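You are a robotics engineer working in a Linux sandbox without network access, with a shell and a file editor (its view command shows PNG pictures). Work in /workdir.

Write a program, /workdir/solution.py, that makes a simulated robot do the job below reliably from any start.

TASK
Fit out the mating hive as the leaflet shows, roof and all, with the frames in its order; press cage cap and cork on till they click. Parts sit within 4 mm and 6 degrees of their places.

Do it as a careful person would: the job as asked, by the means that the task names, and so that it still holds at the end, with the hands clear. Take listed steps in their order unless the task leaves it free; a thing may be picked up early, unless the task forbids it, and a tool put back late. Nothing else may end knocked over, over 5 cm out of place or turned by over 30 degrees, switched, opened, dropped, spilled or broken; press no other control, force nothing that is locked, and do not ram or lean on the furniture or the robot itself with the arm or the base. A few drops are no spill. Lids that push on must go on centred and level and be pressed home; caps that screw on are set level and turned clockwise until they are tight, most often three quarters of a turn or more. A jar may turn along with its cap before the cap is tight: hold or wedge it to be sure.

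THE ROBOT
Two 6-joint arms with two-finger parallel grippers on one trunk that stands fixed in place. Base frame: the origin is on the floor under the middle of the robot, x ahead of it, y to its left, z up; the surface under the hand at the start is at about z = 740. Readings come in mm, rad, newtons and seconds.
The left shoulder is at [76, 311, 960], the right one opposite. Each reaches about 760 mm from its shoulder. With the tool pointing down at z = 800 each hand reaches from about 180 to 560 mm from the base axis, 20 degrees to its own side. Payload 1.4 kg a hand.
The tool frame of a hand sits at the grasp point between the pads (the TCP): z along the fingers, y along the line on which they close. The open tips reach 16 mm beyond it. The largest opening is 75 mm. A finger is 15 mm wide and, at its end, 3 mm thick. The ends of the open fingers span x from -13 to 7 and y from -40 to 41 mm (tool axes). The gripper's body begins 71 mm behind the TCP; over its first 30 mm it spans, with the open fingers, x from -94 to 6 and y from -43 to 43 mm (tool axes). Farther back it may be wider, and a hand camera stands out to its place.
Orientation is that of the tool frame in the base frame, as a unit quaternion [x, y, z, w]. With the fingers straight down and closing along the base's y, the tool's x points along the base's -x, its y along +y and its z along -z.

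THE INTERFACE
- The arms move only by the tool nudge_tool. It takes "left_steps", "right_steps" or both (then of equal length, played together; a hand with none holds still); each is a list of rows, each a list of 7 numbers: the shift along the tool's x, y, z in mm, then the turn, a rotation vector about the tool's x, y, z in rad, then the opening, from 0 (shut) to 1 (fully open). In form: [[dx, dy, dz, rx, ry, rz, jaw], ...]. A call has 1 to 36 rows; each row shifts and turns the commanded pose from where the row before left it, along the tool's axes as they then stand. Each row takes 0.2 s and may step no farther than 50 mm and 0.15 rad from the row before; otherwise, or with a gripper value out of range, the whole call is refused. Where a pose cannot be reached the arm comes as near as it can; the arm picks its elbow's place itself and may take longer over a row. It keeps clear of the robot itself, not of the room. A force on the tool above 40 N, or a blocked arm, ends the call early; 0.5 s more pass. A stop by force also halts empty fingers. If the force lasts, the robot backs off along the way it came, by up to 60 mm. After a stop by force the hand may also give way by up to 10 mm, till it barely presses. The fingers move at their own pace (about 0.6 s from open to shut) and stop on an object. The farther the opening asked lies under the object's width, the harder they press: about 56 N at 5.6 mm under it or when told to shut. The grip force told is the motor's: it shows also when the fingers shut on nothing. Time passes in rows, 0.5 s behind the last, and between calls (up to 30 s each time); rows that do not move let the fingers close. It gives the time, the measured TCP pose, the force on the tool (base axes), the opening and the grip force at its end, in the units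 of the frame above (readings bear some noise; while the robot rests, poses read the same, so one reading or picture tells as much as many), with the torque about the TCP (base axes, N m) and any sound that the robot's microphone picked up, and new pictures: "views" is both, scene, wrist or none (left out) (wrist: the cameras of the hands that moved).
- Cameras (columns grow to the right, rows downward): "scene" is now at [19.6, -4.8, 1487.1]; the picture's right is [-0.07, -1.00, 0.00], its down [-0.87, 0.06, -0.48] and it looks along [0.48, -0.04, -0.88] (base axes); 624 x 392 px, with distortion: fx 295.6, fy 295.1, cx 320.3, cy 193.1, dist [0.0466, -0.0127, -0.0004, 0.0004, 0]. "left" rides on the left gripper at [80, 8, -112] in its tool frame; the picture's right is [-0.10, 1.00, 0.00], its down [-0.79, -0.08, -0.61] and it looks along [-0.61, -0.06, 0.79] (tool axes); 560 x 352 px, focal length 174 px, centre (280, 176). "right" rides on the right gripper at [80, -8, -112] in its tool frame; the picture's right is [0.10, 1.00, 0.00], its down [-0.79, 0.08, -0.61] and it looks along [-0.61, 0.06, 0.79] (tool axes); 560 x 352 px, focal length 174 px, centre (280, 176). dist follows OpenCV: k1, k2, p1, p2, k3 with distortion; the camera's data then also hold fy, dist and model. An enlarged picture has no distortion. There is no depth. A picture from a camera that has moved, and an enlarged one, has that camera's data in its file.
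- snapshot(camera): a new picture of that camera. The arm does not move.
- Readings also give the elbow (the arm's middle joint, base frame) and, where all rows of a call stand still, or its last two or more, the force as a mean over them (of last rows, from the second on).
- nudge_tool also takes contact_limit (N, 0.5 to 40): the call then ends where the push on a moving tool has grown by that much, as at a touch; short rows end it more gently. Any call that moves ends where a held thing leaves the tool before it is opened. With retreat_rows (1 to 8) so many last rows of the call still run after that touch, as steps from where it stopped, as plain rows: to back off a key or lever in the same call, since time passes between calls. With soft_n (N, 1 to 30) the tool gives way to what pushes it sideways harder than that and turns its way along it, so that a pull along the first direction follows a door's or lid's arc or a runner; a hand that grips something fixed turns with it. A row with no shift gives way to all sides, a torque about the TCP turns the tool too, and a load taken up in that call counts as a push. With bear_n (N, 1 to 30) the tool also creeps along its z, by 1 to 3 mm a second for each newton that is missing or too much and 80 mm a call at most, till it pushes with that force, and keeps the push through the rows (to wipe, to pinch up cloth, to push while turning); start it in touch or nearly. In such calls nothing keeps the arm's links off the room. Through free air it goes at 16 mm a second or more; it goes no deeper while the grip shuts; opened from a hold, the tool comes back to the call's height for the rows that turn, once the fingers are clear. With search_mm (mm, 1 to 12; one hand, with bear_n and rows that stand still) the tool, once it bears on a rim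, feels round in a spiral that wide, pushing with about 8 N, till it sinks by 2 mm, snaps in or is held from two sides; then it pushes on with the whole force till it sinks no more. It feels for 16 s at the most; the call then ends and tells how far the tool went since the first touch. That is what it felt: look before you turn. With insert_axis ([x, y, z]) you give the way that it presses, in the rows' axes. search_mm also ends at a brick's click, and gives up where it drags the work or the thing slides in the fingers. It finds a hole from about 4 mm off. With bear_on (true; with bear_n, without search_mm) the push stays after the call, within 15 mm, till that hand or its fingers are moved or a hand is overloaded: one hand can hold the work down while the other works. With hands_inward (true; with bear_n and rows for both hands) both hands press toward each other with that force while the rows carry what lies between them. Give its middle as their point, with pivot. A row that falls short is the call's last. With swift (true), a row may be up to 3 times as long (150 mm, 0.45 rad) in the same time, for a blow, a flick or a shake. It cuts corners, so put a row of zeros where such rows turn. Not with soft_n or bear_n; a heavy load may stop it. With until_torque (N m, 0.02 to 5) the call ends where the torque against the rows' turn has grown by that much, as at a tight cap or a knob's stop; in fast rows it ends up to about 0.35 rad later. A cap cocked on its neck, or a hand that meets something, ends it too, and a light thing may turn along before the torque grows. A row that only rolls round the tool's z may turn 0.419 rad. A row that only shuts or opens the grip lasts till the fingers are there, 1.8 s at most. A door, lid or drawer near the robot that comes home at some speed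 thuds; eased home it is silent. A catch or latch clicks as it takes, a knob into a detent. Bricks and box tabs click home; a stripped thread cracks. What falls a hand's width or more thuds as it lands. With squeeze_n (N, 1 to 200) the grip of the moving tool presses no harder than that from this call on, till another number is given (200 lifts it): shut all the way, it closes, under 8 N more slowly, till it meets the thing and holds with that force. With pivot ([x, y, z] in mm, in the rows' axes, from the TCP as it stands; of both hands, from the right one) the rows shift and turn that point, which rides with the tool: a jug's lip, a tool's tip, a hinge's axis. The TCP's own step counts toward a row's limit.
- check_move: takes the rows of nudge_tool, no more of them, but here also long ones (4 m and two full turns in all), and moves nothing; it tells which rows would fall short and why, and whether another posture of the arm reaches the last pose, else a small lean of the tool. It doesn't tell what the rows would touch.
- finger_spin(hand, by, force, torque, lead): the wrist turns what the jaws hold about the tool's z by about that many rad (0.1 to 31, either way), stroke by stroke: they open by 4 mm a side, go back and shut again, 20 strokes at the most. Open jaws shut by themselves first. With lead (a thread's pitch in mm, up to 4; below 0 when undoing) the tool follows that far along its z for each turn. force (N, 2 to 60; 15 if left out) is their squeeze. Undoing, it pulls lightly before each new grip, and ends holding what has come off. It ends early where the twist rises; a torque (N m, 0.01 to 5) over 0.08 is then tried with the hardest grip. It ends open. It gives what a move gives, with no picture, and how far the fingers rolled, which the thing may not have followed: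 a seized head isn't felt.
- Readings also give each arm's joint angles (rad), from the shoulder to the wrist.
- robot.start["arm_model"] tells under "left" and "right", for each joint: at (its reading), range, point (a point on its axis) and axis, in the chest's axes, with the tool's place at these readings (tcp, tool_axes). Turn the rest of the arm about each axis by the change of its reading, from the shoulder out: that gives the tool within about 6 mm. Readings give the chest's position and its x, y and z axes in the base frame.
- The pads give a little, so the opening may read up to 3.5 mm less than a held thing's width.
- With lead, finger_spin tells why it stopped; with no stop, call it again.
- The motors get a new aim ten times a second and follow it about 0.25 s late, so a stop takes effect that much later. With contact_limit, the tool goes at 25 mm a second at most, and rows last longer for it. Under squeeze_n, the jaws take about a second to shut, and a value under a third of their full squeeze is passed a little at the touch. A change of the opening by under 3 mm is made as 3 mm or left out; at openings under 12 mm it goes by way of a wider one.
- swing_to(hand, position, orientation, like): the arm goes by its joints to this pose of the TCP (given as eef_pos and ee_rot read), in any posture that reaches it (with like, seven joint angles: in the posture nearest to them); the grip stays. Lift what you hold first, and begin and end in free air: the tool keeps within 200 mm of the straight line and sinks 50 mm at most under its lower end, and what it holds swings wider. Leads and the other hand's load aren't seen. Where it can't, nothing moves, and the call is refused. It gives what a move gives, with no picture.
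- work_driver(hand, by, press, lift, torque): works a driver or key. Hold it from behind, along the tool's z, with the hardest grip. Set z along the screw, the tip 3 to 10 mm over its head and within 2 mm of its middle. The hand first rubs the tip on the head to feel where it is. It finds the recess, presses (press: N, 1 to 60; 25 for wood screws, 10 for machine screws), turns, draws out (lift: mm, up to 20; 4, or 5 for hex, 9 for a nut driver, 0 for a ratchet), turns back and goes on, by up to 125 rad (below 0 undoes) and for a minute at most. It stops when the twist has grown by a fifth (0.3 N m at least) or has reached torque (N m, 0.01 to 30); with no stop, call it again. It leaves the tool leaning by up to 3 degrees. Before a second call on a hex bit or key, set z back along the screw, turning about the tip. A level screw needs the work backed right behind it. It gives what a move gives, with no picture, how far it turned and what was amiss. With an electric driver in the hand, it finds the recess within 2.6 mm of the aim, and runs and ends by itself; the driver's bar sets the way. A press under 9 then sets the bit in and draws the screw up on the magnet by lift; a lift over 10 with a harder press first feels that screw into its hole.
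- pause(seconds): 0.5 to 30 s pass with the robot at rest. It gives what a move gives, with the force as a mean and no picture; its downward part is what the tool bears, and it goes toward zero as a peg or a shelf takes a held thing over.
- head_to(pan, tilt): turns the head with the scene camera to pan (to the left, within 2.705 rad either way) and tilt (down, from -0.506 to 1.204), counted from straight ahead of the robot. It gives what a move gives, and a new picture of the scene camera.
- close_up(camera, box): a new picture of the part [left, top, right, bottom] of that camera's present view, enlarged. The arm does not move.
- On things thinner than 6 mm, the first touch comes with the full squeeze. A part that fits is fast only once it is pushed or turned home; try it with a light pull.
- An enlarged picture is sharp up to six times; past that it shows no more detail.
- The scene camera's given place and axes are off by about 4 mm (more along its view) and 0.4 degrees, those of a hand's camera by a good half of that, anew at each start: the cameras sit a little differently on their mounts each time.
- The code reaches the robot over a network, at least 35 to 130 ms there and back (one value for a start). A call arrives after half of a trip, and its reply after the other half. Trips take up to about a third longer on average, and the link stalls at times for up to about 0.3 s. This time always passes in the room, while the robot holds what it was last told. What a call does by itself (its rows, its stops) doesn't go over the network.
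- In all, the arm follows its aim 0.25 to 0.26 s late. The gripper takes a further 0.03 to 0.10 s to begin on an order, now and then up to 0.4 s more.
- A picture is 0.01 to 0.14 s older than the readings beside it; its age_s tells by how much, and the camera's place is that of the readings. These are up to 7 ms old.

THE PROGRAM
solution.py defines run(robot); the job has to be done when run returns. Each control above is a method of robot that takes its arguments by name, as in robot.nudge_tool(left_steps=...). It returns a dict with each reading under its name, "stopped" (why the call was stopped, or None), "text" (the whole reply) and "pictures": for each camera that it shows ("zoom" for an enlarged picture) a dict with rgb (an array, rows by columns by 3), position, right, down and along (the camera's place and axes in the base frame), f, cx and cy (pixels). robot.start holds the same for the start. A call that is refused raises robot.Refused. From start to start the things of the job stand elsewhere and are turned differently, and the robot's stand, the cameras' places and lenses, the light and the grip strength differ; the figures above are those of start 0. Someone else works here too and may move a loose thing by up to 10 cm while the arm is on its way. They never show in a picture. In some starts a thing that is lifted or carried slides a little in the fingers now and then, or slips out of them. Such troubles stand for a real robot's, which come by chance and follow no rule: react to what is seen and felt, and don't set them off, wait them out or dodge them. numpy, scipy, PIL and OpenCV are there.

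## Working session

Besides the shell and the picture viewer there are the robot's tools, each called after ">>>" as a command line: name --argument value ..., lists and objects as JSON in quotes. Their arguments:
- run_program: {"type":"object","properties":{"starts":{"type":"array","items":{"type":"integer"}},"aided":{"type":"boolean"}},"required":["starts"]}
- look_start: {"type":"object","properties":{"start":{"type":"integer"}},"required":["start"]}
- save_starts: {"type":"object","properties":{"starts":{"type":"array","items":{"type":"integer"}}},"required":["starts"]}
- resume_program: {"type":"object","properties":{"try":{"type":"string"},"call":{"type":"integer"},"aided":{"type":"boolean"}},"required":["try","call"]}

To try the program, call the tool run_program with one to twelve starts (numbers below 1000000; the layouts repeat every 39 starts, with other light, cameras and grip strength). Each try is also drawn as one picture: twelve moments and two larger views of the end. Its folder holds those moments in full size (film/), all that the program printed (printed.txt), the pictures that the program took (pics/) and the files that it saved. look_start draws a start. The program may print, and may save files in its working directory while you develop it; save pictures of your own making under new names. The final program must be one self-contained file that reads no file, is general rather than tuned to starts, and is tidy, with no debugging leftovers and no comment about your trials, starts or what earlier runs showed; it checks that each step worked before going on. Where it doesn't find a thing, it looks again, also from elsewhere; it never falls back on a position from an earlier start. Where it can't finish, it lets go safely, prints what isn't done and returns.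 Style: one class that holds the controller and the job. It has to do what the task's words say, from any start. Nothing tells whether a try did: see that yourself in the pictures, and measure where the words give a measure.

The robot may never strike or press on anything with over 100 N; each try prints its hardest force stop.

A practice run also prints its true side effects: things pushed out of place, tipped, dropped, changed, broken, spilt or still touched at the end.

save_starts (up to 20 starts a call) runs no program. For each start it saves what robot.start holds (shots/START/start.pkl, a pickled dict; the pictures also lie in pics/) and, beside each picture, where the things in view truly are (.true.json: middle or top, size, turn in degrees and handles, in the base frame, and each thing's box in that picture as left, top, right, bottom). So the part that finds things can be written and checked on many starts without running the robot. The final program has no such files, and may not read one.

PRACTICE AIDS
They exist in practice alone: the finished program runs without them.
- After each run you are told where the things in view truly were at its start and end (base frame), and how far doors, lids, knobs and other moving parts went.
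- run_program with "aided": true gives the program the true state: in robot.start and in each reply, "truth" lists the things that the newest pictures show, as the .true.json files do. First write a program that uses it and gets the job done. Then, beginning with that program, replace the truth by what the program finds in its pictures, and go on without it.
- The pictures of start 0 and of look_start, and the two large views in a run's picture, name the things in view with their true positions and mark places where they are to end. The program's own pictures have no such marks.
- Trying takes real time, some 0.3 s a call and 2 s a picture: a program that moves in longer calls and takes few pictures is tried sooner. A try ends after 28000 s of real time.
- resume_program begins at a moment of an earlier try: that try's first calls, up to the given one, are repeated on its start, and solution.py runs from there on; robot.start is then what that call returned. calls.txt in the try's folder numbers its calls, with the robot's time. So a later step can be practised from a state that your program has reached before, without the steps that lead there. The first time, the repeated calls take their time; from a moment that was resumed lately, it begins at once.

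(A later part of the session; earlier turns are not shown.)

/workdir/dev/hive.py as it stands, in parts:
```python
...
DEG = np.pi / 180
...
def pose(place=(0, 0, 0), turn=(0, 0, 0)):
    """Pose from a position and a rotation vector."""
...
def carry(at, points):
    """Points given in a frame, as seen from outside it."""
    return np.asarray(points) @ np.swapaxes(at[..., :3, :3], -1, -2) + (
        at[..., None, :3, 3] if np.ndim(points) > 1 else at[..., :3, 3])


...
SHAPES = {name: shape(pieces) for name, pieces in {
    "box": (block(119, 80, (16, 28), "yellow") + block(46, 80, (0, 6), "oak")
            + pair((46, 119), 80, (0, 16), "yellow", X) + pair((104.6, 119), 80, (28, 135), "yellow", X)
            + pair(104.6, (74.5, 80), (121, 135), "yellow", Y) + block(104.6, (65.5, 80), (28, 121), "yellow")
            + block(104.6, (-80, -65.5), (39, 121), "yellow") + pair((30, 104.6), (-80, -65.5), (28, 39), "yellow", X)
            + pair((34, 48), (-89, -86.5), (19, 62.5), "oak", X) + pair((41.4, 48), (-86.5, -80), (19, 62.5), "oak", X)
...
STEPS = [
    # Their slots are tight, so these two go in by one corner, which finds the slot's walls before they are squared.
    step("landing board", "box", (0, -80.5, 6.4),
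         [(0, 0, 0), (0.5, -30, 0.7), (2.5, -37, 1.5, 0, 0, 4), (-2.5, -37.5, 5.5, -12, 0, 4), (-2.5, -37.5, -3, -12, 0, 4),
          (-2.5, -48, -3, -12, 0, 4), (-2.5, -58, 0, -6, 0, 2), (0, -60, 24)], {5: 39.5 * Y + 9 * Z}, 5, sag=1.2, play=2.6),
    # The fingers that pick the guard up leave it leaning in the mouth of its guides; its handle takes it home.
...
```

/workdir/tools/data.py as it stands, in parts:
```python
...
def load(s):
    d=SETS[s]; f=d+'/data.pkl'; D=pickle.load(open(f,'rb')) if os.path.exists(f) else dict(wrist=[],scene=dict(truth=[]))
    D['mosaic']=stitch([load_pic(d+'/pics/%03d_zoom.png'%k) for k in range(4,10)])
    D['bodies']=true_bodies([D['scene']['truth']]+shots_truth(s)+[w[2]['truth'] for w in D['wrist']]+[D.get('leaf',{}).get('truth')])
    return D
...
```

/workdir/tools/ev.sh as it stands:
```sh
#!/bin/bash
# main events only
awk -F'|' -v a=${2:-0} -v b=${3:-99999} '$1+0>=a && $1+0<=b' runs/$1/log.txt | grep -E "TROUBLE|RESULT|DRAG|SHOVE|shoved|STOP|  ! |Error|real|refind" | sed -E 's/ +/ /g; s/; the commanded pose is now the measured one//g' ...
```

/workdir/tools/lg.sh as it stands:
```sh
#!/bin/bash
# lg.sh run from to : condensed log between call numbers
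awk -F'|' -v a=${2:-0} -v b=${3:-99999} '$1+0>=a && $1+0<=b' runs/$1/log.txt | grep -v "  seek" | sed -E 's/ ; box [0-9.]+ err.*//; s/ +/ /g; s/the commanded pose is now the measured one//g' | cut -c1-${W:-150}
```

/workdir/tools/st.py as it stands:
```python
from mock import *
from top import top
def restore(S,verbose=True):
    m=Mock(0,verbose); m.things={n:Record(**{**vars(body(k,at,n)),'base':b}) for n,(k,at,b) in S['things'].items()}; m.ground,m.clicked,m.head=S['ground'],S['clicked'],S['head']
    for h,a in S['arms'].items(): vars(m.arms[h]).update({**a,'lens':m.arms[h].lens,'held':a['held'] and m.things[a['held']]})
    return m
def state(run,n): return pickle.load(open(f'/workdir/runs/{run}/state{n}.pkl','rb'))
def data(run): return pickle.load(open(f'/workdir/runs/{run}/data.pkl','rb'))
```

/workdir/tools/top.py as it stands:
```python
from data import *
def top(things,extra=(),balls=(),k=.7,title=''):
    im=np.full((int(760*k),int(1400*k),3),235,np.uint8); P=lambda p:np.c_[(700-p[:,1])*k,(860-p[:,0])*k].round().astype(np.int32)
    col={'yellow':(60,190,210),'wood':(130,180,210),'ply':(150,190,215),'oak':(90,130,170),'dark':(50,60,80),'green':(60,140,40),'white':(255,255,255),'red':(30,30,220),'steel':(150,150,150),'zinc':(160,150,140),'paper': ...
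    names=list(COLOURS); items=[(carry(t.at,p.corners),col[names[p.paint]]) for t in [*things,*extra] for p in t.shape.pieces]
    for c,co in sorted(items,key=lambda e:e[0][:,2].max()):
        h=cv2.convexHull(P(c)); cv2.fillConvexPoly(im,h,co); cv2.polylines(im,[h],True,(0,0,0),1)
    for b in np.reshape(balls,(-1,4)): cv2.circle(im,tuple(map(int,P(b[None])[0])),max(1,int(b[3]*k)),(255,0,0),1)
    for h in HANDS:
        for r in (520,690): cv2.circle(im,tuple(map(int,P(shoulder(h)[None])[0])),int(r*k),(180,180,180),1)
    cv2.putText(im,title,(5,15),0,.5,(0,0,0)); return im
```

>>> run_program --starts '[53,54,62,63,64,65,70,74]' --aided true

```text
start 53: the program ran to its end; ended at 1773 s after 1219 calls; force stops 0; side effects: none; picture: runs/031_start53/film.png
truly, at the start (base frame, mm): hive box middle [476.0, -210.0, 807.0], turned -9.0 degrees; landing board middle [568.0, 30.0, 753.0], turned 29.0 degrees; mouse guard middle [647.0, 225.0, 745.0], turned -43.0 degrees; foundation frame middle [386.0, 214.0, 797.0], turned -94.0 degrees; brood frame middle [381.0, 134.0, 797.0], turned -94.0 degrees; brood frame middle [389.0, 254.0, 797.0], turned -94.0 degrees; honey frame middle [384.0, 174.0, 797.0], turned -94.0 degrees; frame feeder middle [378.0, 79.0, 797.0], turned -94.0 degrees; feeder float middle [275.0, -83.0, 782.0], turned -117.0 degrees; crown board middle [353.0, -468.0, 755.0], turned -85.0 degrees; queen cage middle [370.0, -36.0, 776.0], turned 63.0 degrees; hive roof middle [559.0, -553.0, 773.0], turned -92.0 degrees; cage cap middle [505.0, -372.0, 746.0], turned -155.0 degrees; feed cork middle [468.0, -34.0, 752.0], turned 44.0 degrees; frame rack middle [383.0, 164.0, 787.0], turned -94.0 degrees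; parts block middle [550.0, 210.0, 752.0], turned -90.0 degrees
truly, at the end (base frame, mm): hive box middle [514.0, -150.0, 807.0], turned -107.0 degrees; landing board middle [442.0, -129.0, 759.0], turned -107.0 degrees; mouse guard middle [429.0, -125.0, 794.0], turned -107.0 degrees; crown board middle [517.0, -152.0, 890.0], turned -106.0 degrees; queen cage middle [488.0, -114.0, 861.0], turned 74.0 degrees; hive roof middle [518.0, -152.0, 900.0], turned 73.0 degrees
Trouble: the left arm doesn't reach.
Trouble: the left arm doesn't reach.
Trouble: the cage is gone.
The hive is fitted out.

start 54: the program ran to its end; ended at 1774 s after 1355 calls; force stops 0; side effects: none; picture: runs/031_start54/film.png
truly, at the start (base frame, mm): hive box middle [365.0, -79.0, 807.0], turned -3.0 degrees; landing board middle [595.0, 25.0, 753.0], turned -17.0 degrees; mouse guard middle [750.0, 344.0, 745.0], turned 137.0 degrees; foundation frame middle [344.0, 383.0, 797.0], turned -68.0 degrees; brood frame middle [374.0, 309.0, 797.0], turned -68.0 degrees; brood frame middle [328.0, 420.0, 797.0], turned -68.0 degrees; honey frame middle [359.0, 346.0, 797.0], turned -68.0 degrees; frame feeder middle [435.0, 102.0, 787.0], turned -70.0 degrees; feeder float middle [287.0, 92.0, 782.0], turned 19.0 degrees; crown board middle [360.0, -324.0, 755.0], turned -93.0 degrees; queen cage middle [622.0, 133.0, 776.0], turned -140.0 degrees; hive roof middle [596.0, -360.0, 773.0], turned 2.0 degrees; feed cork middle [641.0, -77.0, 752.0], turned -154.0 degrees; frame rack middle [363.0, 337.0, 787.0], turned -68.0 degrees; parts block middle [550.0, 360.0, 752.0], turned -90.0 degrees
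truly, at the end (base frame, mm): hive box middle [365.0, 49.0, 807.0], turned 23.0 degrees; landing board middle [395.0, -21.0, 759.0], turned 23.0 degrees; mouse guard middle [400.0, -34.0, 794.0], turned 23.0 degrees; hive roof middle [363.0, 54.0, 900.0], turned 23.0 degrees; frame rack middle [363.0, 337.0, 787.0], turned -68.0 degrees
Trouble: the cork isn't where it was.
Trouble: the cork doesn't go in.
Trouble: the cork doesn't go in.
Trouble: the cap doesn't click.
Trouble: the right arm was stopped in row 9 (right hand): the held thing left the tool; the commanded pose is now the measured one.
The hive is fitted out.

start 62: the program ran to its end; ended at 1525 s after 1130 calls; force stops 0; side effects: none; picture: runs/031_start62/film.png
truly, at the start (base frame, mm): hive box middle [463.0, 30.0, 807.0], turned -15.0 degrees; landing board middle [473.0, 256.0, 753.0], turned 86.0 degrees; mouse guard middle [688.0, 463.0, 745.0], turned 157.0 degrees; foundation frame middle [326.0, 417.0, 797.0], turned -99.0 degrees; brood frame middle [314.0, 338.0, 797.0], turned -99.0 degrees; brood frame middle [332.0, 457.0, 797.0], turned -99.0 degrees; honey frame middle [320.0, 377.0, 797.0], turned -99.0 degrees; frame feeder middle [306.0, 283.0, 797.0], turned -99.0 degrees; feeder float middle [263.0, 84.0, 782.0], turned 39.0 degrees; crown board middle [259.0, -369.0, 755.0], turned -90.0 degrees; queen cage middle [595.0, 373.0, 776.0], turned -131.0 degrees; hive roof middle [559.0, -309.0, 773.0], turned 173.0 degrees; cage cap middle [299.0, -26.0, 746.0], turned -15.0 degrees; feed cork middle [348.0, -190.0, 752.0], turned -27.0 degrees; frame rack middle [318.0, 368.0, 787.0], turned -99.0 degrees; parts block middle [500.0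, 410.0, 752.0], turned -90.0 degrees
truly, at the end (base frame, mm): hive box middle [357.0, 93.0, 807.0], turned -16.0 degrees; landing board middle [335.0, 21.0, 759.0], turned -16.0 degrees; mouse guard middle [332.0, 7.0, 794.0], turned -16.0 degrees; crown board middle [357.0, 98.0, 890.0], turned -16.0 degrees; queen cage middle [319.0, 69.0, 861.0], turned 165.0 degrees; hive roof middle [358.0, 98.0, 900.0], turned 164.0 degrees; cage cap middle [319.0, 69.0, 896.0], turned 116.0 degrees; feed cork middle [438.0, 115.0, 885.0], turned 22.0 degrees; frame rack middle [318.0, 368.0, 787.0], turned -99.0 degrees
Trouble: the cork doesn't click.
Trouble: the cork doesn't click.
Trouble: the cork doesn't click.
Trouble: the cork doesn't click.
The hive is fitted out.

start 63: the program ran to its end; ended at 1151 s after 891 calls; force stops 0; side effects: none; picture: runs/031_start63/film.png
truly, at the start (base frame, mm): hive box middle [443.0, -44.0, 807.0], turned -98.0 degrees; landing board middle [581.0, 183.0, 753.0], turned -131.0 degrees; mouse guard middle [391.0, 479.0, 745.0], turned 175.0 degrees; foundation frame middle [378.0, 298.0, 797.0], turned -94.0 degrees; brood frame middle [374.0, 218.0, 797.0], turned -94.0 degrees; brood frame middle [381.0, 338.0, 797.0], turned -94.0 degrees; honey frame middle [376.0, 258.0, 797.0], turned -94.0 degrees; frame feeder middle [370.0, 163.0, 797.0], turned -94.0 degrees; feeder float middle [600.0, -37.0, 782.0], turned 15.0 degrees; crown board middle [356.0, -385.0, 755.0], turned 87.0 degrees; queen cage middle [728.0, 283.0, 776.0], turned -160.0 degrees; hive roof middle [566.0, -340.0, 773.0], turned -98.0 degrees; cage cap middle [305.0, 54.0, 746.0], turned 166.0 degrees; feed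 cork middle [277.0, -159.0, 752.0], turned -91.0 degrees; frame rack middle [375.0, 248.0, 787.0], turned -94.0 degrees; parts block middle [550.0, 310.0, 752.0], turned -90.0 degrees
truly, at the end (base frame, mm): hive box middle [355.0, 17.0, 807.0], turned 11.0 degrees; landing board middle [369.0, -57.0, 759.0], turned 11.0 degrees; mouse guard middle [371.0, -71.0, 794.0], turned 11.0 degrees; crown board middle [353.0, 21.0, 890.0], turned 11.0 degrees; queen cage middle [333.0, -21.0, 861.0], turned -169.0 degrees; hive roof middle [354.0, 22.0, 900.0], turned -169.0 degrees; cage cap middle [333.0, -21.0, 896.0], turned -125.0 degrees; feed cork middle [418.0, 72.0, 885.0], turned -124.0 degrees; frame rack middle [375.0, 248.0, 787.0], turned -94.0 degrees
Trouble: the box isn't where it was.
The hive is fitted out.

start 64: the program ran to its end; ended at 2016 s after 1506 calls; force stops 0; side effects: none; picture: runs/031_start64/film.png
truly, at the start (base frame, mm): hive box middle [490.0, -87.0, 807.0], turned 171.0 degrees; landing board middle [549.0, 201.0, 753.0], turned 177.0 degrees; mouse guard middle [378.0, 441.0, 745.0], turned -103.0 degrees; foundation frame middle [370.0, 300.0, 797.0], turned -90.0 degrees; brood frame middle [370.0, 220.0, 797.0], turned -90.0 degrees; brood frame middle [370.0, 340.0, 797.0], turned -90.0 degrees; honey frame middle [370.0, 260.0, 797.0], turned -90.0 degrees; frame feeder middle [447.0, 67.0, 787.0], turned 94.0 degrees; feeder float middle [321.0, 55.0, 782.0], turned 1.0 degrees; crown board middle [342.0, -368.0, 755.0], turned -87.0 degrees; queen cage middle [618.0, 98.0, 776.0], turned -110.0 degrees; hive roof middle [548.0, -352.0, 773.0], turned -86.0 degrees; cage cap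 middle [319.0, -34.0, 746.0], turned -22.0 degrees; feed cork middle [286.0, -157.0, 752.0], turned 70.0 degrees; frame rack middle [370.0, 250.0, 787.0], turned -90.0 degrees; parts block middle [550.0, 310.0, 752.0], turned -90.0 degrees
truly, at the end (base frame, mm): hive box middle [365.0, 15.0, 807.0], turned -1.0 degrees; landing board middle [363.0, -60.0, 759.0], turned -1.0 degrees; mouse guard middle [363.0, -74.0, 794.0], turned -1.0 degrees; crown board middle [366.0, 19.0, 890.0], turned -1.0 degrees; queen cage middle [337.0, -18.0, 861.0], turned 178.0 degrees; hive roof middle [367.0, 20.0, 900.0], turned -1.0 degrees; cage cap middle [337.0, -18.0, 896.0], turned -50.0 degrees; feed cork middle [441.0, 55.0, 885.0], turned -149.0 degrees
Trouble: the landing board is gone.
Trouble: the left arm was stopped in row 8 (left hand): the held thing left the tool; the commanded pose is now the measured one.
Trouble: the right arm doesn't reach.
Trouble: the cork doesn't go in.
Trouble: the cork doesn't go in.
Trouble: the right arm doesn't reach.
Trouble: the cork doesn't click.
The hive is fitted out.

start 65: the program ran to its end; ended at 1116 s after 853 calls; force stops 0; side effects: none; picture: runs/031_start65/film.png
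truly, at the start (base frame, mm): hive box middle [450.0, -59.0, 807.0], turned -94.0 degrees; landing board middle [631.0, -66.0, 753.0], turned -120.0 degrees; mouse guard middle [627.0, 197.0, 745.0], turned -2.0 degrees; foundation frame middle [361.0, 291.0, 797.0], turned -84.0 degrees; brood frame middle [370.0, 211.0, 797.0], turned -84.0 degrees; brood frame middle [357.0, 331.0, 797.0], turned -84.0 degrees; honey frame middle [366.0, 251.0, 797.0], turned -84.0 degrees; frame feeder middle [376.0, 157.0, 797.0], turned -84.0 degrees; feeder float middle [301.0, -95.0, 782.0], turned -6.0 degrees; crown board middle [321.0, -422.0, 755.0], turned -90.0 degrees; queen cage middle [689.0, 303.0, 776.0], turned -175.0 degrees; hive roof middle [544.0, -338.0, 773.0], turned -91.0 degrees; cage cap middle [331.0, -251.0, 746.0], turned 153.0 degrees; feed cork middle [590.0, 51.0, 752.0], turned 52.0 degrees; frame rack middle [367.0, 241.0, 787.0], turned -84.0 degrees; parts block middle [550.0, 310.0, 752.0], turned -90.0 degrees
truly, at the end (base frame, mm): hive box middle [351.0, 7.0, 807.0], turned 2.0 degrees; landing board middle [353.0, -69.0, 759.0], turned 1.0 degrees; mouse guard middle [353.0, -82.0, 794.0], turned 2.0 degrees; frame feeder middle [425.0, 14.0, 824.0], turned -179.0 degrees; feeder float middle [428.0, 14.0, 823.0], turned 1.0 degrees; crown board middle [350.0, 11.0, 890.0], turned 1.0 degrees; queen cage middle [323.0, -28.0, 861.0], turned -178.0 degrees; hive roof middle [349.0, 11.0, 900.0], turned 2.0 degrees; feed cork middle [423.0, 51.0, 885.0], turned 10.0 degrees
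The hive is fitted out.

start 70: the program ran to its end; ended at 1302 s after 953 calls; force stops 0; side effects: none; picture: runs/031_start70/film.png
truly, at the start (base frame, mm): hive box middle [386.0, -28.0, 807.0], turned -91.0 degrees; landing board middle [555.0, 140.0, 753.0], turned -99.0 degrees; mouse guard middle [634.0, 291.0, 745.0], turned -84.0 degrees; foundation frame middle [302.0, 336.0, 797.0], turned -84.0 degrees; brood frame middle [310.0, 256.0, 797.0], turned -84.0 degrees; brood frame middle [298.0, 375.0, 797.0], turned -84.0 degrees; honey frame middle [306.0, 296.0, 797.0], turned -84.0 degrees; frame feeder middle [541.0, -24.0, 787.0], turned -160.0 degrees; feeder float middle [253.0, -38.0, 782.0], turned 0.0 degrees; crown board middle [278.0, -402.0, 755.0], turned -90.0 degrees; queen cage middle [468.0, 163.0, 776.0], turned -140.0 degrees; hive roof middle [513.0, -322.0, 773.0], turned -90.0 degrees; cage cap middle [316.0, -186.0, 746.0], turned 135.0 degrees; feed cork middle [267.0, -221.0, 752.0], turned 172.0 degrees; frame rack middle [307.0, 286.0, 787.0], turned -84.0 degrees; parts block middle [500.0, 310.0, 752.0], turned -90.0 degrees
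truly, at the end (base frame, mm): hive box middle [350.0, 23.0, 807.0], turned -5.0 degrees; landing board middle [344.0, -52.0, 759.0], turned -5.0 degrees; mouse guard middle [342.0, -66.0, 794.0], turned -5.0 degrees; frame feeder middle [423.0, 20.0, 824.0], turned 175.0 degrees; crown board middle [351.0, 28.0, 890.0], turned -5.0 degrees; queen cage middle [321.0, -7.0, 861.0], turned 175.0 degrees; hive roof middle [352.0, 29.0, 900.0], turned -5.0 degrees; frame rack middle [307.0, 286.0, 787.0], turned -84.0 degrees
Trouble: the left arm was stopped in row 7 (left hand): the held thing left the tool; the commanded pose is now the measured one.
The hive is fitted out.

start 74: the program ran to its end; ended at 1093 s after 829 calls; force stops 0; side effects: none; picture: runs/031_start74/film.png
truly, at the start (base frame, mm): hive box middle [424.0, 58.0, 807.0], turned -95.0 degrees; landing board middle [581.0, 278.0, 753.0], turned -144.0 degrees; mouse guard middle [674.0, 452.0, 745.0], turned -147.0 degrees; foundation frame middle [390.0, 425.0, 797.0], turned -87.0 degrees; brood frame middle [394.0, 345.0, 797.0], turned -87.0 degrees; brood frame middle [388.0, 465.0, 797.0], turned -87.0 degrees; honey frame middle [392.0, 385.0, 797.0], turned -87.0 degrees; frame feeder middle [397.0, 290.0, 797.0], turned -87.0 degrees; feeder float middle [280.0, -7.0, 782.0], turned -4.0 degrees; crown board middle [352.0, -403.0, 755.0], turned -99.0 degrees; queen cage middle [597.0, 115.0, 776.0], turned -147.0 degrees; hive roof middle [573.0, -273.0, 773.0], turned -93.0 degrees; feed cork middle [368.0, -128.0, 752.0], turned -79.0 degrees; frame rack middle [392.0, 375.0, 787.0], turned -87.0 degrees; parts block middle [550.0, 410.0, 752.0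], turned -90.0 degrees
truly, at the end (base frame, mm): hive box middle [365.0, 39.0, 807.0], turned 169.0 degrees; landing board middle [381.0, 113.0, 759.0], turned 169.0 degrees; mouse guard middle [382.0, 127.0, 794.0], turned 169.0 degrees; hive roof middle [365.0, 35.0, 900.0], turned 169.0 degrees; frame rack middle [392.0, 375.0, 787.0], turned -87.0 degrees
The hive is fitted out.
```

```bash
cd /workdir/tools; cat > chk.py <<'E'
"chk.py run... : last true places of the parts against their seats (aided runs)"
from st import *
KIND={'hive box':'box','mouse guard':'guard','frame feeder':'feeder','feeder float':'float','queen cage':'cage','cage cap':'cap','feed cork':'cork','hive roof':'roof'}
for run in sys.argv[1:]:
    run=os.path.basename(run.rstrip('/')); T=list(pickle.load(open(f'/workdir/runs/{run}/alltruth.pkl','rb')).values())
    b=[t for t in T if t['name']=='hive box'][0]; B=pose(b['centre'],b['yaw']*DEG*Z)@pose(-SHAPES['box'].middle); at={'box':B}; out=[]
    for p in STEPS:
        at[p.name]=seat=at[p.base]@p.seat; want=carry(seat,SHAPES[p.kind].middle)
        t=min((t for t in T if KIND.get(t['name'],t['name'])==p.kind),key=lambda t:np.linalg.norm(t['centre']-want))
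        d=(t['centre']-want)@B[:3,:3]; yaw=(t['yaw']-b['yaw']+90)%180-90 if p.kind not in('cap','cork') else 0
        out.append('%s%s%.1f%s'%('**'*int(np.linalg.norm(d)>3.4 or abs(yaw)>4 or t['tilt']>4),p.name[:3],np.linalg.norm(d),(str(d.round(1))+' y%d t%d'%(yaw,t['tilt']))*int(np.linalg.norm(d)>2.6 or abs(yaw)>3 or t['tilt']>3)))
    print(run,' '.join(out))
E
python3 chk.py ../runs/031*; cd ..; for k in 53 54 62 64; do echo == $k; W=140 tools/ev.sh 031_start$k | grep -v "RESULT.*True\|refind"; done
```

```text
031_start53 lan1.6 gua1.4 fou1.6 bro1.6 sec1.2 hon1.2 fee0.6 flo1.4 cro1.6 cag1.6 cor1.4 cap1.7 roo0.9
031_start54 lan0.3 gua0.8 fou0.8 bro0.5 sec0.7 hon2.1 fee1.6 **flo3.8[-2.5 -2.7  1. ] y-1 t0 cro1.3 cag1.9 cor1.6 cap2.0 roo1.0
031_start62 lan1.6 gua0.6 fou1.6 bro0.5 sec1.0 hon0.8 fee0.9 flo1.7 cro1.5 cag2.4 cor3.3[-3.2  0.4  0.5] y0 t0 cap2.5 roo0.9
031_start63 lan1.0 gua1.2 fou1.2 bro1.4 sec1.8 hon0.9 fee2.0 flo1.1 cro1.3 cag1.6 cor2.9[-2.7 -1.1  0.5] y0 t0 cap1.6 roo0.8
031_start64 lan1.4 gua0.8 fou2.4 bro1.8 sec1.4 hon1.1 fee1.3 flo2.3 cro1.2 cag0.4 cor1.9 cap0.7 roo2.0
031_start65 lan0.7 gua1.3 fou1.5 bro1.4 sec1.4 hon0.6 fee0.9 flo2.4 cro1.1 cag1.7 cor2.3 cap1.8 roo2.0
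031_start70 lan1.2 gua0.6 fou0.8 bro0.7 sec0.8 hon0.9 fee2.4 flo2.5 cro0.9 cag1.9 cor0.8 cap2.0 roo2.3
031_start74 lan1.7 gua0.5 fou0.5 bro1.2 sec1.5 hon0.9 fee1.8 flo2.6[-1.8  1.6  1. ] y-1 t0 cro1.3 cag0.5 cor1.1 cap0.7 roo1.1
== 53
19|46 STOP cork [370 -660 740]
48|100 DRAG box [20 60 0 0 0 -96]
65|144 DRAG box [-20 -40 0 0 0 -12]
80|168 DRAG box [20 40 0 0 0 12]
96|192 STOP float [390 360 740]
120|238 STOP landing board [330 -160 740]
150|286 STOP landing board [310 -260 740]
239|423 RESULT landing board False [0.3 -3.6 0.1] [0 0 0.2]
264|449 STOP guard [701 420 744]
335|541 TROUBLE the left arm doesn't reach
361|572 STOP cage [510 320 740]
387|639 STOP guard [270 -291 744]
476|773 STOP foundation frame [350 -60 740]
548|877 STOP brood frame [290 -100 740]
630|989 STOP second brood frame [370 -40 740]
709|1096 STOP honey frame [370 -40 740]
826|1248 STOP float [370 -60 740]
936|1396 STOP cage [350 -40 740]
961|1435 TROUBLE the cage is gone
973|1447 STOP cage [372 -572 746]
999|1495 STOP cage [350 -480 740]
1113|1648 ! nudge_tool None ['heard: snap']
1154|1693 ! nudge_tool None ['heard: snap']
1219|1773 real 2129 cpu 151
== 54
19|42 STOP feeder [470 540 740]
47|93 STOP float [370 -500 740]
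81|150 SHOVE guard left bearing [-79 10 0] [0]
95|202 shoved [18 -18 0] [35]
95|202 SHOVE guard left [-5 -17 0] [32]
106|234 shoved [-5 -8 0] [11]
106|234 SHOVE guard left bearing [-9 18 0] [0]
117|260 shoved [-9 23 0] [2]
117|260 SHOVE guard left [9 -15 0] [24]
127|282 shoved [3 -1 0] [11]
127|282 DRAG box [0 120 0 0 0 24]
205|402 STOP guard [385 513 744]
762|1084 TROUBLE the cork isn't where it was
871|1194 TROUBLE the cork doesn't go in
1023|1353 TROUBLE the cork doesn't go in
1090|1437 ! nudge_tool None ['heard: snap']
1146|1501 TROUBLE the cap doesn't click
1208|1574 ! nudge_tool None ['heard: snap']
1219|1590 RESULT crown board False [3.8 5.7 0] [0 0 -0.2]
1262|1653 ! nudge_tool stopped in row 9 (right hand): the held thing left the tool ['stopped in row 9 (right hand): the held thing left the 
1263|1654 TROUBLE the right arm was stopped in row 9 (right hand): the held thing left the tool
1355|1774 real 2266 cpu 150
== 62
19|43 STOP float [410 580 740]
46|95 SHOVE guard left [6 -25 0] [37]
57|135 shoved [6 -22 0] [27]
57|135 SHOVE guard left [2 -14 0] [25]
68|158 shoved [5 -11 0] [13]
68|158 DRAG box [-100 60 0 0 0 0]
84|190 STOP cap [310 -140 740]
112|237 STOP landing board [490 260 740]
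195|357 STOP guard [305 553 744]
702|976 TROUBLE the cork doesn't click
769|1064 TROUBLE the cork doesn't click
841|1152 ! nudge_tool stopped in row 3 (right hand): the arm was blocked ['stopped in row 3 (right hand): the arm was blocked']
842|1153 TROUBLE the cork doesn't click
867|1180 STOP cork [330 -80 740]
959|1305 TROUBLE the cork doesn't click
1033|1402 ! nudge_tool None ['heard: snap']
1068|1446 ! nudge_tool None ['heard: snap']
1130|1525 real 2017 cpu 141
== 64
19|42 STOP cap [370 -580 740]
47|93 STOP feeder [510 420 740]
77|146 STOP float [450 -540 740]
109|200 DRAG box [-120 120 0 0 0 -168]
131|255 DRAG box [-80 100 0 0 0 -60]
148|286 STOP landing board [530 180 740]
175|331 STOP landing board [390 -160 740]
184|342 TROUBLE the landing board is gone
199|362 STOP landing board [390 -160 740]
225|404 STOP landing board [470 -640 740]
312|530 STOP guard [397 445 744]
463|746 ! nudge_tool stopped in row 8 (left hand): the held thing left the tool ['stopped in row 8 (left hand): the held thing left the tool
464|747 TROUBLE the left arm was stopped in row 8 (left hand): the held thing left the tool
834|1199 TROUBLE the right arm doesn't reach
977|1355 TROUBLE the cork doesn't go in
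1144|1537 TROUBLE the cork doesn't go in
1185|1595 TROUBLE the right arm doesn't reach
1255|1681 TROUBLE the cork doesn't click
1279|1710 STOP cork [330 -140 740]
1356|1814 ! nudge_tool None ['heard: snap']
1403|1881 ! nudge_tool None ['heard: snap']
1414|1897 RESULT crown board False [4.1 6 0] [0 0 -0.2]
1506|2015 real 2507 cpu 147
```

```bash
cd /workdir; W=175 tools/lg.sh 031_start62 660 770 | cut -d'|' -f1,2 | sed -E 's/\|[0-9]+//'; W=175 tools/lg.sh 031_start62 985 1036 | sed -E 's/\|[0-9]+//'
```

```text
661 look l [-0.7 5.4 -7.3] 0.61 cork 0.55 err[-0.7 -0.6 0]
664 settle 5.4>0.5/2
665 look l [-0.8 0.9 -4.4] 0.50 cork 0.49 err[-0.4 -0.9 0]
669 settle 4.4>1.3/4
671 settle 2.2>0.6/1
675 settle 3.4>1.5/2
676 opening 34.8
677 show
680 look l [1.4 -3 2.4] grip[-2 4 -6 1 1 0] 0.68 st0.55 cork 0.40 rel[2 -0.2 0.8] tilt 12/11 TRUE[37.8 81.2 218.5] y-27 ; crown 0.68 rel[0.9 0.2 -0.5] TRUE[-2.3 0 135.5] y
683 look l [0.3 -0.2 -0.2] grip[1 -1 0 -2 -1 0] 0.65 st0.34 cork 0.44 rel[0.8 -0.2 -0.3] tilt 1/2 TRUE[71.8 39 180.5] y-40 ; crown 0.67 rel[0.9 0.1 -0.5] TRUE[-2.3 0 135.5
687 look l [0.2 -0.6 1.1] grip[0 2 0 1 0 0] 0.58 st0.31 cork 0.42 rel[1 -1.1 0] tilt 2/2 TRUE[72.3 37.1 149.5] y-40 ; crown 0.60 rel[0.9 0.1 -0.5] TRUE[-2.3 0 135.5] y0
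688 settle 2.9>0.8/1
690 look l [0 -0.3 0.9] grip[0 0 0 0 0 0] 0.58 st0.31 cork 0.41 rel[1.5 -0.6 0] tilt 2/1 TRUE[72.1 38 148.5] y-40 ; crown 0.60 rel[0.9 0.2 -0.5] TRUE[-2.3 0 135.5] y0
696 feed 6.0 [0.3 0 6 -0.2 -0.5 0.1] [6 -2 10]
702 press [-4.3 1.6 -10 0.6 0.9 -0.1] [3 -1 35] 
702 TROUBLE the cork doesn't click
706 look l [-0.4 5.2 -6.3] grip[0 0 0 -1 0 0] 0.59 cork 0.38 err[-0.9 -0.3 1.2]
708 settle 7.8>1.0/2
715 feed 5.7 [0.5 0.8 5.7 -0.5 -0.4 0.2] [5 -6 8]
719 look l [-4.5 2 -3.9] 0.63 cork 0.52 err[0.2 -1.2 0]
721 SURVEY
728 PINCH cork left cost 10.6 open [62 51] tool [-3 5 30] z [2 -4 -9] at [347 -186 752]
730 look l [-1.4 3.7 -4.6] 0.66 cork 0.56 err[-0.9 -0.7 0]
732 look l [2.2 -0.1 -1] 0.50 cork 0.49 err[-0.9 -0.9 0]
736 settle 2.5>1.4/4
738 settle 3.1>1.1/1
742 settle 4.7>0.6/2
743 opening 34.8
744 show
747 look l [-1.9 -3.9 3.3] grip[0 3 -3 5 3 0] 0.64 st0.60 cork 0.44 rel[1.9 -1.6 0] tilt 26/28 TRUE[142.3 7.2 219.5] y-69 ; crown 0.62 rel[0.6 -0.8 -0.5] TRUE[-1.7 1.3 13
750 look l [2.2 -0.1 0.2] grip[1 -1 -1 -5 -3 0] 0.63 st0.30 cork 0.43 rel[1.2 -1 -0.3] tilt 4/5 TRUE[74.5 36.6 184.5] y-40 ; crown 0.66 rel[0.4 -0.9 -0.5] TRUE[-1.7 1.3 1
754 look l [1.5 -1.2 2.9] grip[0 1 0 0 0 0] 0.57 st0.35 cork 0.42 rel[1 -1.1 -0.4] tilt 1/0 TRUE[73 38.3 149.5] y-40 ; crown 0.60 rel[0.6 -0.9 -0.5] TRUE[-1.7 1.3 135.5] 
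756 settle 1.6>0.9/2
758 look l [-0.5 0.2 0.1] grip[0 1 0 0 0 0] 0.57 st0.36 cork 0.38 rel[1 -1.4 0.1] TRUE[72.5 40.2 147.5] y-39 ; crown 0.60 rel[0.5 -0.9 -0.5] TRUE[-1.7 1.3 135.5] y0
763 feed 3.9 [-1.3 -0.5 3.8 0.5 0.6 0] [4 -1 6]
769 press [-3.9 2.8 -10.8 0.8 0.9 -0.1] [-2 0 29] 
769 TROUBLE the cork doesn't click
988 PINCH cork left cost 12.0 open [62 51] tool [0 0 31] z [0 0 -10] at [327 -80 752]
990 look l [1 0.2 -1.8] 0.62 cork 0.54 err[-0.8 1.1 0]
992 settle 3.2>2.2/1
993 look l [-0.9 1.2 -0.5] 0.52 cork 0.37 err[-1.2 0.6 0]
995 refind cork 0.38 [0 0 0 0 0 0] err[-1.2 0.6 0]
998 settle 3.7>1.0/3
1001 settle 2.3>2.2/2
1006 settle 4.1>1.5/3
1007 opening 34.2
1012 look l [0.3 -0.4 5.3] grip[0 1 -4 2 -3 0] 0.65 st0.37 cork 0.43 rel[0.8 -0.7 -0.4] tilt 0/3 TRUE[74.5 43.9 188.5] y38 ; crown 0.67 rel[0.6 -0.7 -0.5] TRUE[-2.1 6.3 1
1016 look l [0.3 2.2 -0.5] grip[-2 -2 0 -5 9 0] 0.60 st0.36 cork 0.47 rel[0.9 -0.8 0.8] tilt 2/10 TRUE[72.8 46.5 147.5] y39 ; crown 0.61 rel[0.6 -0.9 -0.5] TRUE[-2.1 6.3 
1021 settle 5.3>1.5/5
1023 look l [0.7 0.7 0.7] grip[0 0 0 0 0 0] 0.61 st0.38 cork 0.42 rel[0.6 -1.4 -0.2] tilt 7/1 TRUE[73 45.6 148.5] y39 ; crown 0.60 rel[0.6 -0.9 -0.5] TRUE[-2.1 6.3 135.5]
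1028 feed 3.6 [-0.6 -0.4 3.6 0.5 0.6 -0.2] [7 -1 7]
1033 ! nudge_tool None ['heard: snap']
1033 press [-1.9 1.7 -7.9 0.5 0.2 -0.2] [0 -1 27] heard: snap
```

```bash
cd /workdir; for r in runs/03[01]* runs/028*; do awk -v r=${r#runs/} '/PINCH/{p=$3" "$4; z=$0; sub(/.*tool /,"",z); sub(/ at .*/,"",z)} /feed/{f=$3} /  press/{ if (p ~ /cork|cap/) {s=$0; sub(/.*press /,"",s); print r,p,z,"feed",f,s}}' $r/log.txt; done | sed -E 's/start//; s/heard: //' | cut -c1-140; W=175 tools/lg.sh 031_start54 775 872 | sed -E 's/\|[0-9]+//; s/ ; crown.*TRUE/ crown/'
```

```text
030_20 cork left [3 1 31] z [1 -2 -10] feed 3.6 [-0.3 0.7 -5.5 0.2 0.7 0.4] [-3 1 21] snap
030_20 cap left [-1 2 21] z [1 -2 -10] feed 1.6 [-0.3 0.4 -2.7 0.3 0.3 -0.2] [-5 3 14] snap
030_28 cork right [-3 -1 31] z [2 0 -10] feed 2.6 [-1 0.7 -3.4 0.1 0.1 0.4] [4 2 16] snap
030_28 cap right [0 -5 20] z [4 1 -9] feed 5.5 [-4.7 -2.5 -18.2 -1.6 2.4 0.3] [1 0 27] snap
030_5 cork right [0 -5 30] z [0 4 -9] feed 3.9 [-2.9 -1.2 -5.2 -1.3 1.2 0.4] [-3 -6 19] snap
030_5 cap right [0 3 21] z [0 -2 -10] feed 3.1 [0 0 0 0 0 0] [8 7 3] snap
031_53 cork right [-5 -1 30] z [3 -3 -9] feed 3.6 [-1 0.5 -3.8 0.1 0.4 0.4] [2 1 15] snap
031_53 cap right [-3 1 21] z [2 0 -10] feed -0.3 [0 0 0 0 0 0] [-5 -2 4] snap
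031_54 cork right [-7 -2 29] z [6 2 -8] feed 4.5 [-3.1 -3.3 -6 -0.8 0.3 0.3] [-2 -3 19] snap
031_54 cap right [-5 -1 20] z [4 1 -9] feed 3.2 [-1.6 -3.7 -9.5 -1.6 0.8 -0.1] [-2 -2 31] 
031_54 cap right [0 -3 21] z [0 2 -10] feed 1.4 [0.5 -1.6 -2.8 -0.5 -0.2 0.3] [0 -2 17] snap
031_62 cork left [-3 5 30] z [2 -4 -9] feed 6.0 [-4.3 1.6 -10 0.6 0.9 -0.1] [3 -1 35] 
031_62 cork left [-3 5 30] z [2 -4 -9] feed 3.9 [-3.9 2.8 -10.8 0.8 0.9 -0.1] [-2 0 29] 
031_62 cork right [-3 -9 27] z [2 7 -7] feed 2.2 [-0.2 -0.3 -0.3 -0.1 -1.1 1.2] [-2 -2 0] 
031_62 cork left [0 0 31] z [0 0 -10] feed 1.7 [-2.7 1.9 -10.1 0.8 1.3 -0.2] [-2 0 32] 
031_62 cork left [0 0 31] z [0 0 -10] feed 3.6 [-1.9 1.7 -7.9 0.5 0.2 -0.2] [0 -1 27] snap
031_62 cap left [2 2 21] z [1 -2 -10] feed 2.1 [-0.1 0.2 -2.8 0.3 0.2 -0.4] [0 -1 22] snap
031_63 cork right [0 -5 30] z [0 4 -9] feed 2.7 [-1.7 -0.4 -5.5 -0.6 0.6 0.2] [-5 -6 21] snap
031_63 cap left [0 3 21] z [1 -2 -10] feed 1.5 [0 0 0 0 0 0] [4 -3 7] snap
031_64 cork right [3 -9 27] z [-1 7 -7] feed 5.1 [-5.4 -3.8 -17.6 -1.2 1.5 0.2] [2 0 33] 
031_64 cork left [1 1 28] z [-2 -1 -10] feed 3.3 [-0.6 -0.2 -4.6 0.2 0.7 -0.3] [-3 2 20] snap
031_64 cap right [-2 -2 21] z [-1 -1 -10] feed 2.8 [-0.8 -0.4 -3.7 -0.1 0.2 0] [1 2 16] snap
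031_65 cork left [-5 3 30] z [3 -2 -9] feed 1.6 [0 0 0 0 0 0] [-8 4 2] snap
031_65 cap right [0 3 21] z [0 -2 -10] feed 2.9 [-0.9 -0.5 -3.8 -0.5 0.6 0.1] [-3 -3 19] snap
031_70 cork right [0 -5 30] z [0 -4 -9] feed 4.6 [-1.5 -1.9 -4.6 -0.9 0.5 0.2] [-6 -4 15] snap
031_70 cap right [-1 3 21] z [1 -2 -10] feed 2.2 [-1.1 -0.2 -3.5 0.1 0 0.1] [1 2 22] snap
031_74 cork right [-2 2 31] z [2 -1 -10] feed 3.4 [-0.9 0.7 -3.2 0.1 0.1 0.1] [0 2 16] snap
031_74 cap right [-5 -3 20] z [4 2 -9] feed 0.8 [0 0 0 0 0 0] [-7 -7 4] snap
028_2 cork right [-1 2 31] z [-1 -1 -10] feed True [-1.1 -1.8 -3 -0.3 0.1 0.2] [1 1 22] snap
028_2 cap right [-3 0 21] z [2 -1 -10] feed True [-1.1 0.6 -2.3 -0.4 0.1 0.1] [-4 -4 13] snap
776 look r [0.4 -2.3 1.7] 0.59 cork 0.48 err[0.7 0.5 0]
778 look r [-0.2 0.3 -1.3] 0.55 cork 0.51 err[1.6 1 0]
780 settle 3.8>0.7/2
782 settle 2.6>0.5/1
787 settle 2.7>3.2/3
788 opening 34.3
789 show
792 look r [0.1 0.6 1.5] grip[-2 -1 -1 0 -1 0] 0.68 st0.61 cork 0.38 rel[0.2 -1.2 0.2] tilt 8/8 TRUE[65.2 -22.4 192.5] y-90 crown[0.5 1.8 1
795 look r [-0.4 1 -0.3] grip[-1 0 0 0 1 0] 0.66 st0.27 cork 0.44 rel[-1.1 -0.6 0.4] tilt 2/2 TRUE[70.4 38.4 169.5] y-107 crown[0.5 1.8 135.5
799 look r [1 -1.4 0.1] grip[0 0 0 0 0 0] 0.60 st0.23 cork 0.34 rel[-1.6 -3.1 1.3] TRUE[76 41.5 148.5] y-107 crown[0.5 1.8 135.5] y0
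801 settle 1.9>1.0/2
803 look r [-0.2 0.2 0.8] grip[0 -1 0 0 0 0] 0.60 st0.25 cork 0.37 rel[-2.1 -2.2 0.8] TRUE[77.7 42.9 149.5] y-107 crown[0.5 1.8 135.5] y0
804 settle 1.8>0.6/1
806 look r [-0.6 0.4 0] grip[0 0 0 0 0 0] 0.60 st0.26 cork 0.33 rel[-1.6 -2.6 1.6] TRUE[76.8 43.3 147.5] y-107 crown[0.5 1.8 135.5] y0
807 settle 1.8>0.8/1
814 feed 10.6 [1.1 2.5 10.5 0.4 -0.7 0.3] [6 3 12]
819 settle 4.6>1.3/3
821 look r [0.2 -0.1 0.4] grip[1 1 0 1 -1 0] 0.60 st0.20 cork 0.30 rel[-3 -4.4 0.7] tilt 1/2 TRUE[77.8 40.7 146.5] y-106 crown[0.5 1.8 135.
822 settle 2.6>0.9/1
824 look r [0.5 -0.7 -0.6] grip[0 0 0 0 0 0] 0.62 st0.21 cork 0.33 rel[-1.8 -4.2 1.3] tilt 1/2 TRUE[77.3 42 144.5] y-107 crown[0.5 1.8 135.
829 settle 1.7>1.2/5
831 look r [0.2 -0.2 0.1] grip[0 0 0 0 1 0] 0.60 st0.22 cork 0.30 rel[-2.3 -4.2 0.9] tilt 1/1 TRUE[76.8 43.3 145.5] y-107 crown[0.5 1.8 135
836 feed 9.6 [-0.6 1.3 9.5 -0.4 -0.6 -0.1] [-6 -6 7]
840 settle 5.1>0.7/2
842 look r [-0.6 -0.4 -1] grip[0 0 0 0 0 0] 0.60 st0.24 cork 0.31 rel[-2.8 -3.4 1] tilt 1/0 TRUE[77.2 44.2 146.5] y-107 crown[0.5 1.8 135.5
843 settle 1.6>0.6/1
845 look r [0.1 0 0.3] grip[0 0 0 0 0 0] 0.59 st0.24 cork 0.31 rel[-2.4 -2.9 1.3] tilt 1/1 TRUE[78.1 43.8 147.5] y-106 crown[0.5 1.8 135.5]
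851 feed 8.9 [1.1 3.6 8.9 0.4 -0.1 0.5] [-11 -9 5]
855 settle 6.6>2.2/2
857 look r [-0.2 -0.9 0.3] grip[1 0 0 1 -1 0] 0.62 st0.24 cork 0.44 rel[-3.3 -3.1 1.3] tilt 2/3 TRUE[78 38.4 144.5] y-107 crown[4.4 3.4 13
862 settle 7.6>1.2/5
864 look r [0.2 -0.2 -0.1] grip[0 0 0 0 0 0] 0.60 st0.23 cork 0.31 rel[-2.7 -3.4 0.6] tilt 1/2 TRUE[82.6 44.1 147.5] y-106 crown[4.4 3.4 1
871 feed 9.0 [1.8 2.7 8.9 -1.5 -0.4 0.1] [-10 -10 8]
871 TROUBLE the cork doesn't go in
```

```bash
cd /workdir; grep -E "^(792|795|799|803|806|821|831|845)\|" runs/031_start54/log.txt | sed -E 's/.*cork/cork/; s/ ; box.*//' | cut -c1-170; W=200 tools/lg.sh 031_start64 880 980 | sed -E 's/\|[0-9]+//; s/tilt [0-9/]+ //; s/y-?[0-9]+ ; crown/; cr/' | grep -v settle; cd tools; python3 lk.py 1.0 031_start54:803,831
```

```text
cork 0.38 rel[0.2 -1.2 0.2] tilt 8/8 TRUE[65.2 -22.4 192.5] y-90 ; crown 0.66 rel[0.1 -0.8 -0.5] TRUE[0.5 1.8 135.5] y0
cork 0.44 rel[-1.1 -0.6 0.4] tilt 2/2 TRUE[70.4 38.4 169.5] y-107 ; crown 0.64 rel[0.1 -1 -0.5] TRUE[0.5 1.8 135.5] y0
cork 0.34 rel[-1.6 -3.1 1.3] TRUE[76 41.5 148.5] y-107 ; crown 0.56 rel[0.1 -0.8 -0.5] TRUE[0.5 1.8 135.5] y0
cork 0.37 rel[-2.1 -2.2 0.8] TRUE[77.7 42.9 149.5] y-107 ; crown 0.55 rel[0.1 -0.8 -0.5] TRUE[0.5 1.8 135.5] y0
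cork 0.33 rel[-1.6 -2.6 1.6] TRUE[76.8 43.3 147.5] y-107 ; crown 0.57 rel[0.2 -0.9 -0.5] TRUE[0.5 1.8 135.5] y0
cork 0.30 rel[-3 -4.4 0.7] tilt 1/2 TRUE[77.8 40.7 146.5] y-106 ; crown 0.57 rel[0.1 -0.8 -0.5] TRUE[0.5 1.8 135.5] y0
cork 0.30 rel[-2.3 -4.2 0.9] tilt 1/1 TRUE[76.8 43.3 145.5] y-107 ; crown 0.57 rel[0.2 -0.8 -0.5] TRUE[0.5 1.8 135.5] y0
cork 0.31 rel[-2.4 -2.9 1.3] tilt 1/1 TRUE[78.1 43.8 147.5] y-106 ; crown 0.55 rel[0.1 -0.7 -0.5] TRUE[0.5 1.8 135.5] y0
881 look r [-4.2 0.4 1.1] grip[0 0 0 -1 0 0] 0.58 st0.22 cork 0.26 rel[-0.8 -1.8 0.8] TRUE[70.5 41 147.5] ; cr 0.53 rel[0.2 -0.4 -0.5] TRUE[-0.2 1.5 135.5] y0
886 look r [0 0.1 2] grip[0 0 0 0 0 0] 0.59 st0.20 cork 0.25 rel[-0.9 -2 0.4] TRUE[76.4 42.2 149.5] ; cr 0.54 rel[0.2 -0.3 -0.5] TRUE[-0.2 1.5 135.5] y0
892 feed 8.1 [1 1.8 8 -0.3 -0.4 0.4] [-10 -7 6]
896 look r [-1.1 -1.7 -1.8] grip[0 0 0 1 1 0] 0.63 st0.20 cork 0.43 rel[-2.7 -2.9 0.4] TRUE[75.5 40.2 141.5] ; cr 0.55 rel[-0.4 -0.4 -0.5] TRUE[0.8 2.5 135.5] y0
903 look r [0.5 -0.1 1.2] grip[0 0 0 -1 0 0] 0.59 st0.21 cork 0.27 rel[-2.3 -2.1 0.9] TRUE[78.4 43.3 149.5] ; cr 0.54 rel[-0.5 -0.5 -0.5] TRUE[0.8 2.5 135.5] y0
910 look r [-0.1 -0.2 -0.1] grip[0 0 0 0 0 0] 0.59 st0.21 cork 0.25 rel[-1.9 -2.5 0.7] TRUE[76.4 42.2 147.5] ; cr 0.55 rel[-0.5 -0.6 -0.5] TRUE[0.8 2.5 135.5] y0
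916 feed 9.3 [3 2.9 9.3 0.8 -1.1 -0.6] [1 1 6]
921 look r [-0.5 -0.7 -0.6] grip[0 -2 1 -5 -2 1] 0.62 st0.21 cork 0.36 rel[-1.3 -0.4 -0.6] TRUE[76.4 42.2 144.5] ; cr 0.55 rel[-0.5 -0.5 -0.5] TRUE[0.8 2.5 135.5] y0
928 look r [0.9 -2.4 2.8] grip[-1 3 -1 5 3 -1] 0.59 st0.20 cork 0.29 rel[-1.7 -2.4 1.9] TRUE[77.5 41.2 151.5] ; cr 0.52 rel[-0.5 -0.5 -0.5] TRUE[0.8 2.5 135.5] y0
935 look r [-2 1.8 -0.9] grip[0 0 0 0 0 0] 0.58 st0.26 cork 0.26 rel[-1.6 -1.8 1.1] TRUE[75.3 46.2 145.5] ; cr 0.53 rel[-0.5 -0.6 -0.5] TRUE[0.8 2.5 135.5] y0
945 feed 9.3 [1.7 1 9.3 -2.1 2.5 0.1] [-9 -7 2]
952 look r [-0.7 -0.2 -0.9] grip[0 0 0 1 0 0] 0.61 st0.26 cork 0.40 rel[-2 -1.9 0.1] TRUE[77.5 40.2 145.5] ; cr 0.54 rel[-0.5 -0.5 -0.5] TRUE[0.8 2.5 135.5] y0
959 look r [-0.2 -0.4 -0.6] grip[0 0 0 0 0 0] 0.59 st0.26 cork 0.27 rel[-1.5 -2 0.7] TRUE[78.4 42.3 146.5] ; cr 0.54 rel[-0.5 -0.6 -0.5] TRUE[0.8 2.5 135.5] y0
966 look r [0.2 -0.2 0.2] grip[0 0 0 0 0 0] 0.59 st0.26 cork 0.26 rel[-1.9 -2.3 0.9] TRUE[79.4 42.3 146.5] ; cr 0.54 rel[-0.5 -0.4 -0.5] TRUE[0.8 2.5 135.5] y0
977 feed 7.8 [1.1 0.5 7.8 -3.7 3.2 1.1] [-8 -7 5]
977 TROUBLE the cork doesn't go in
```

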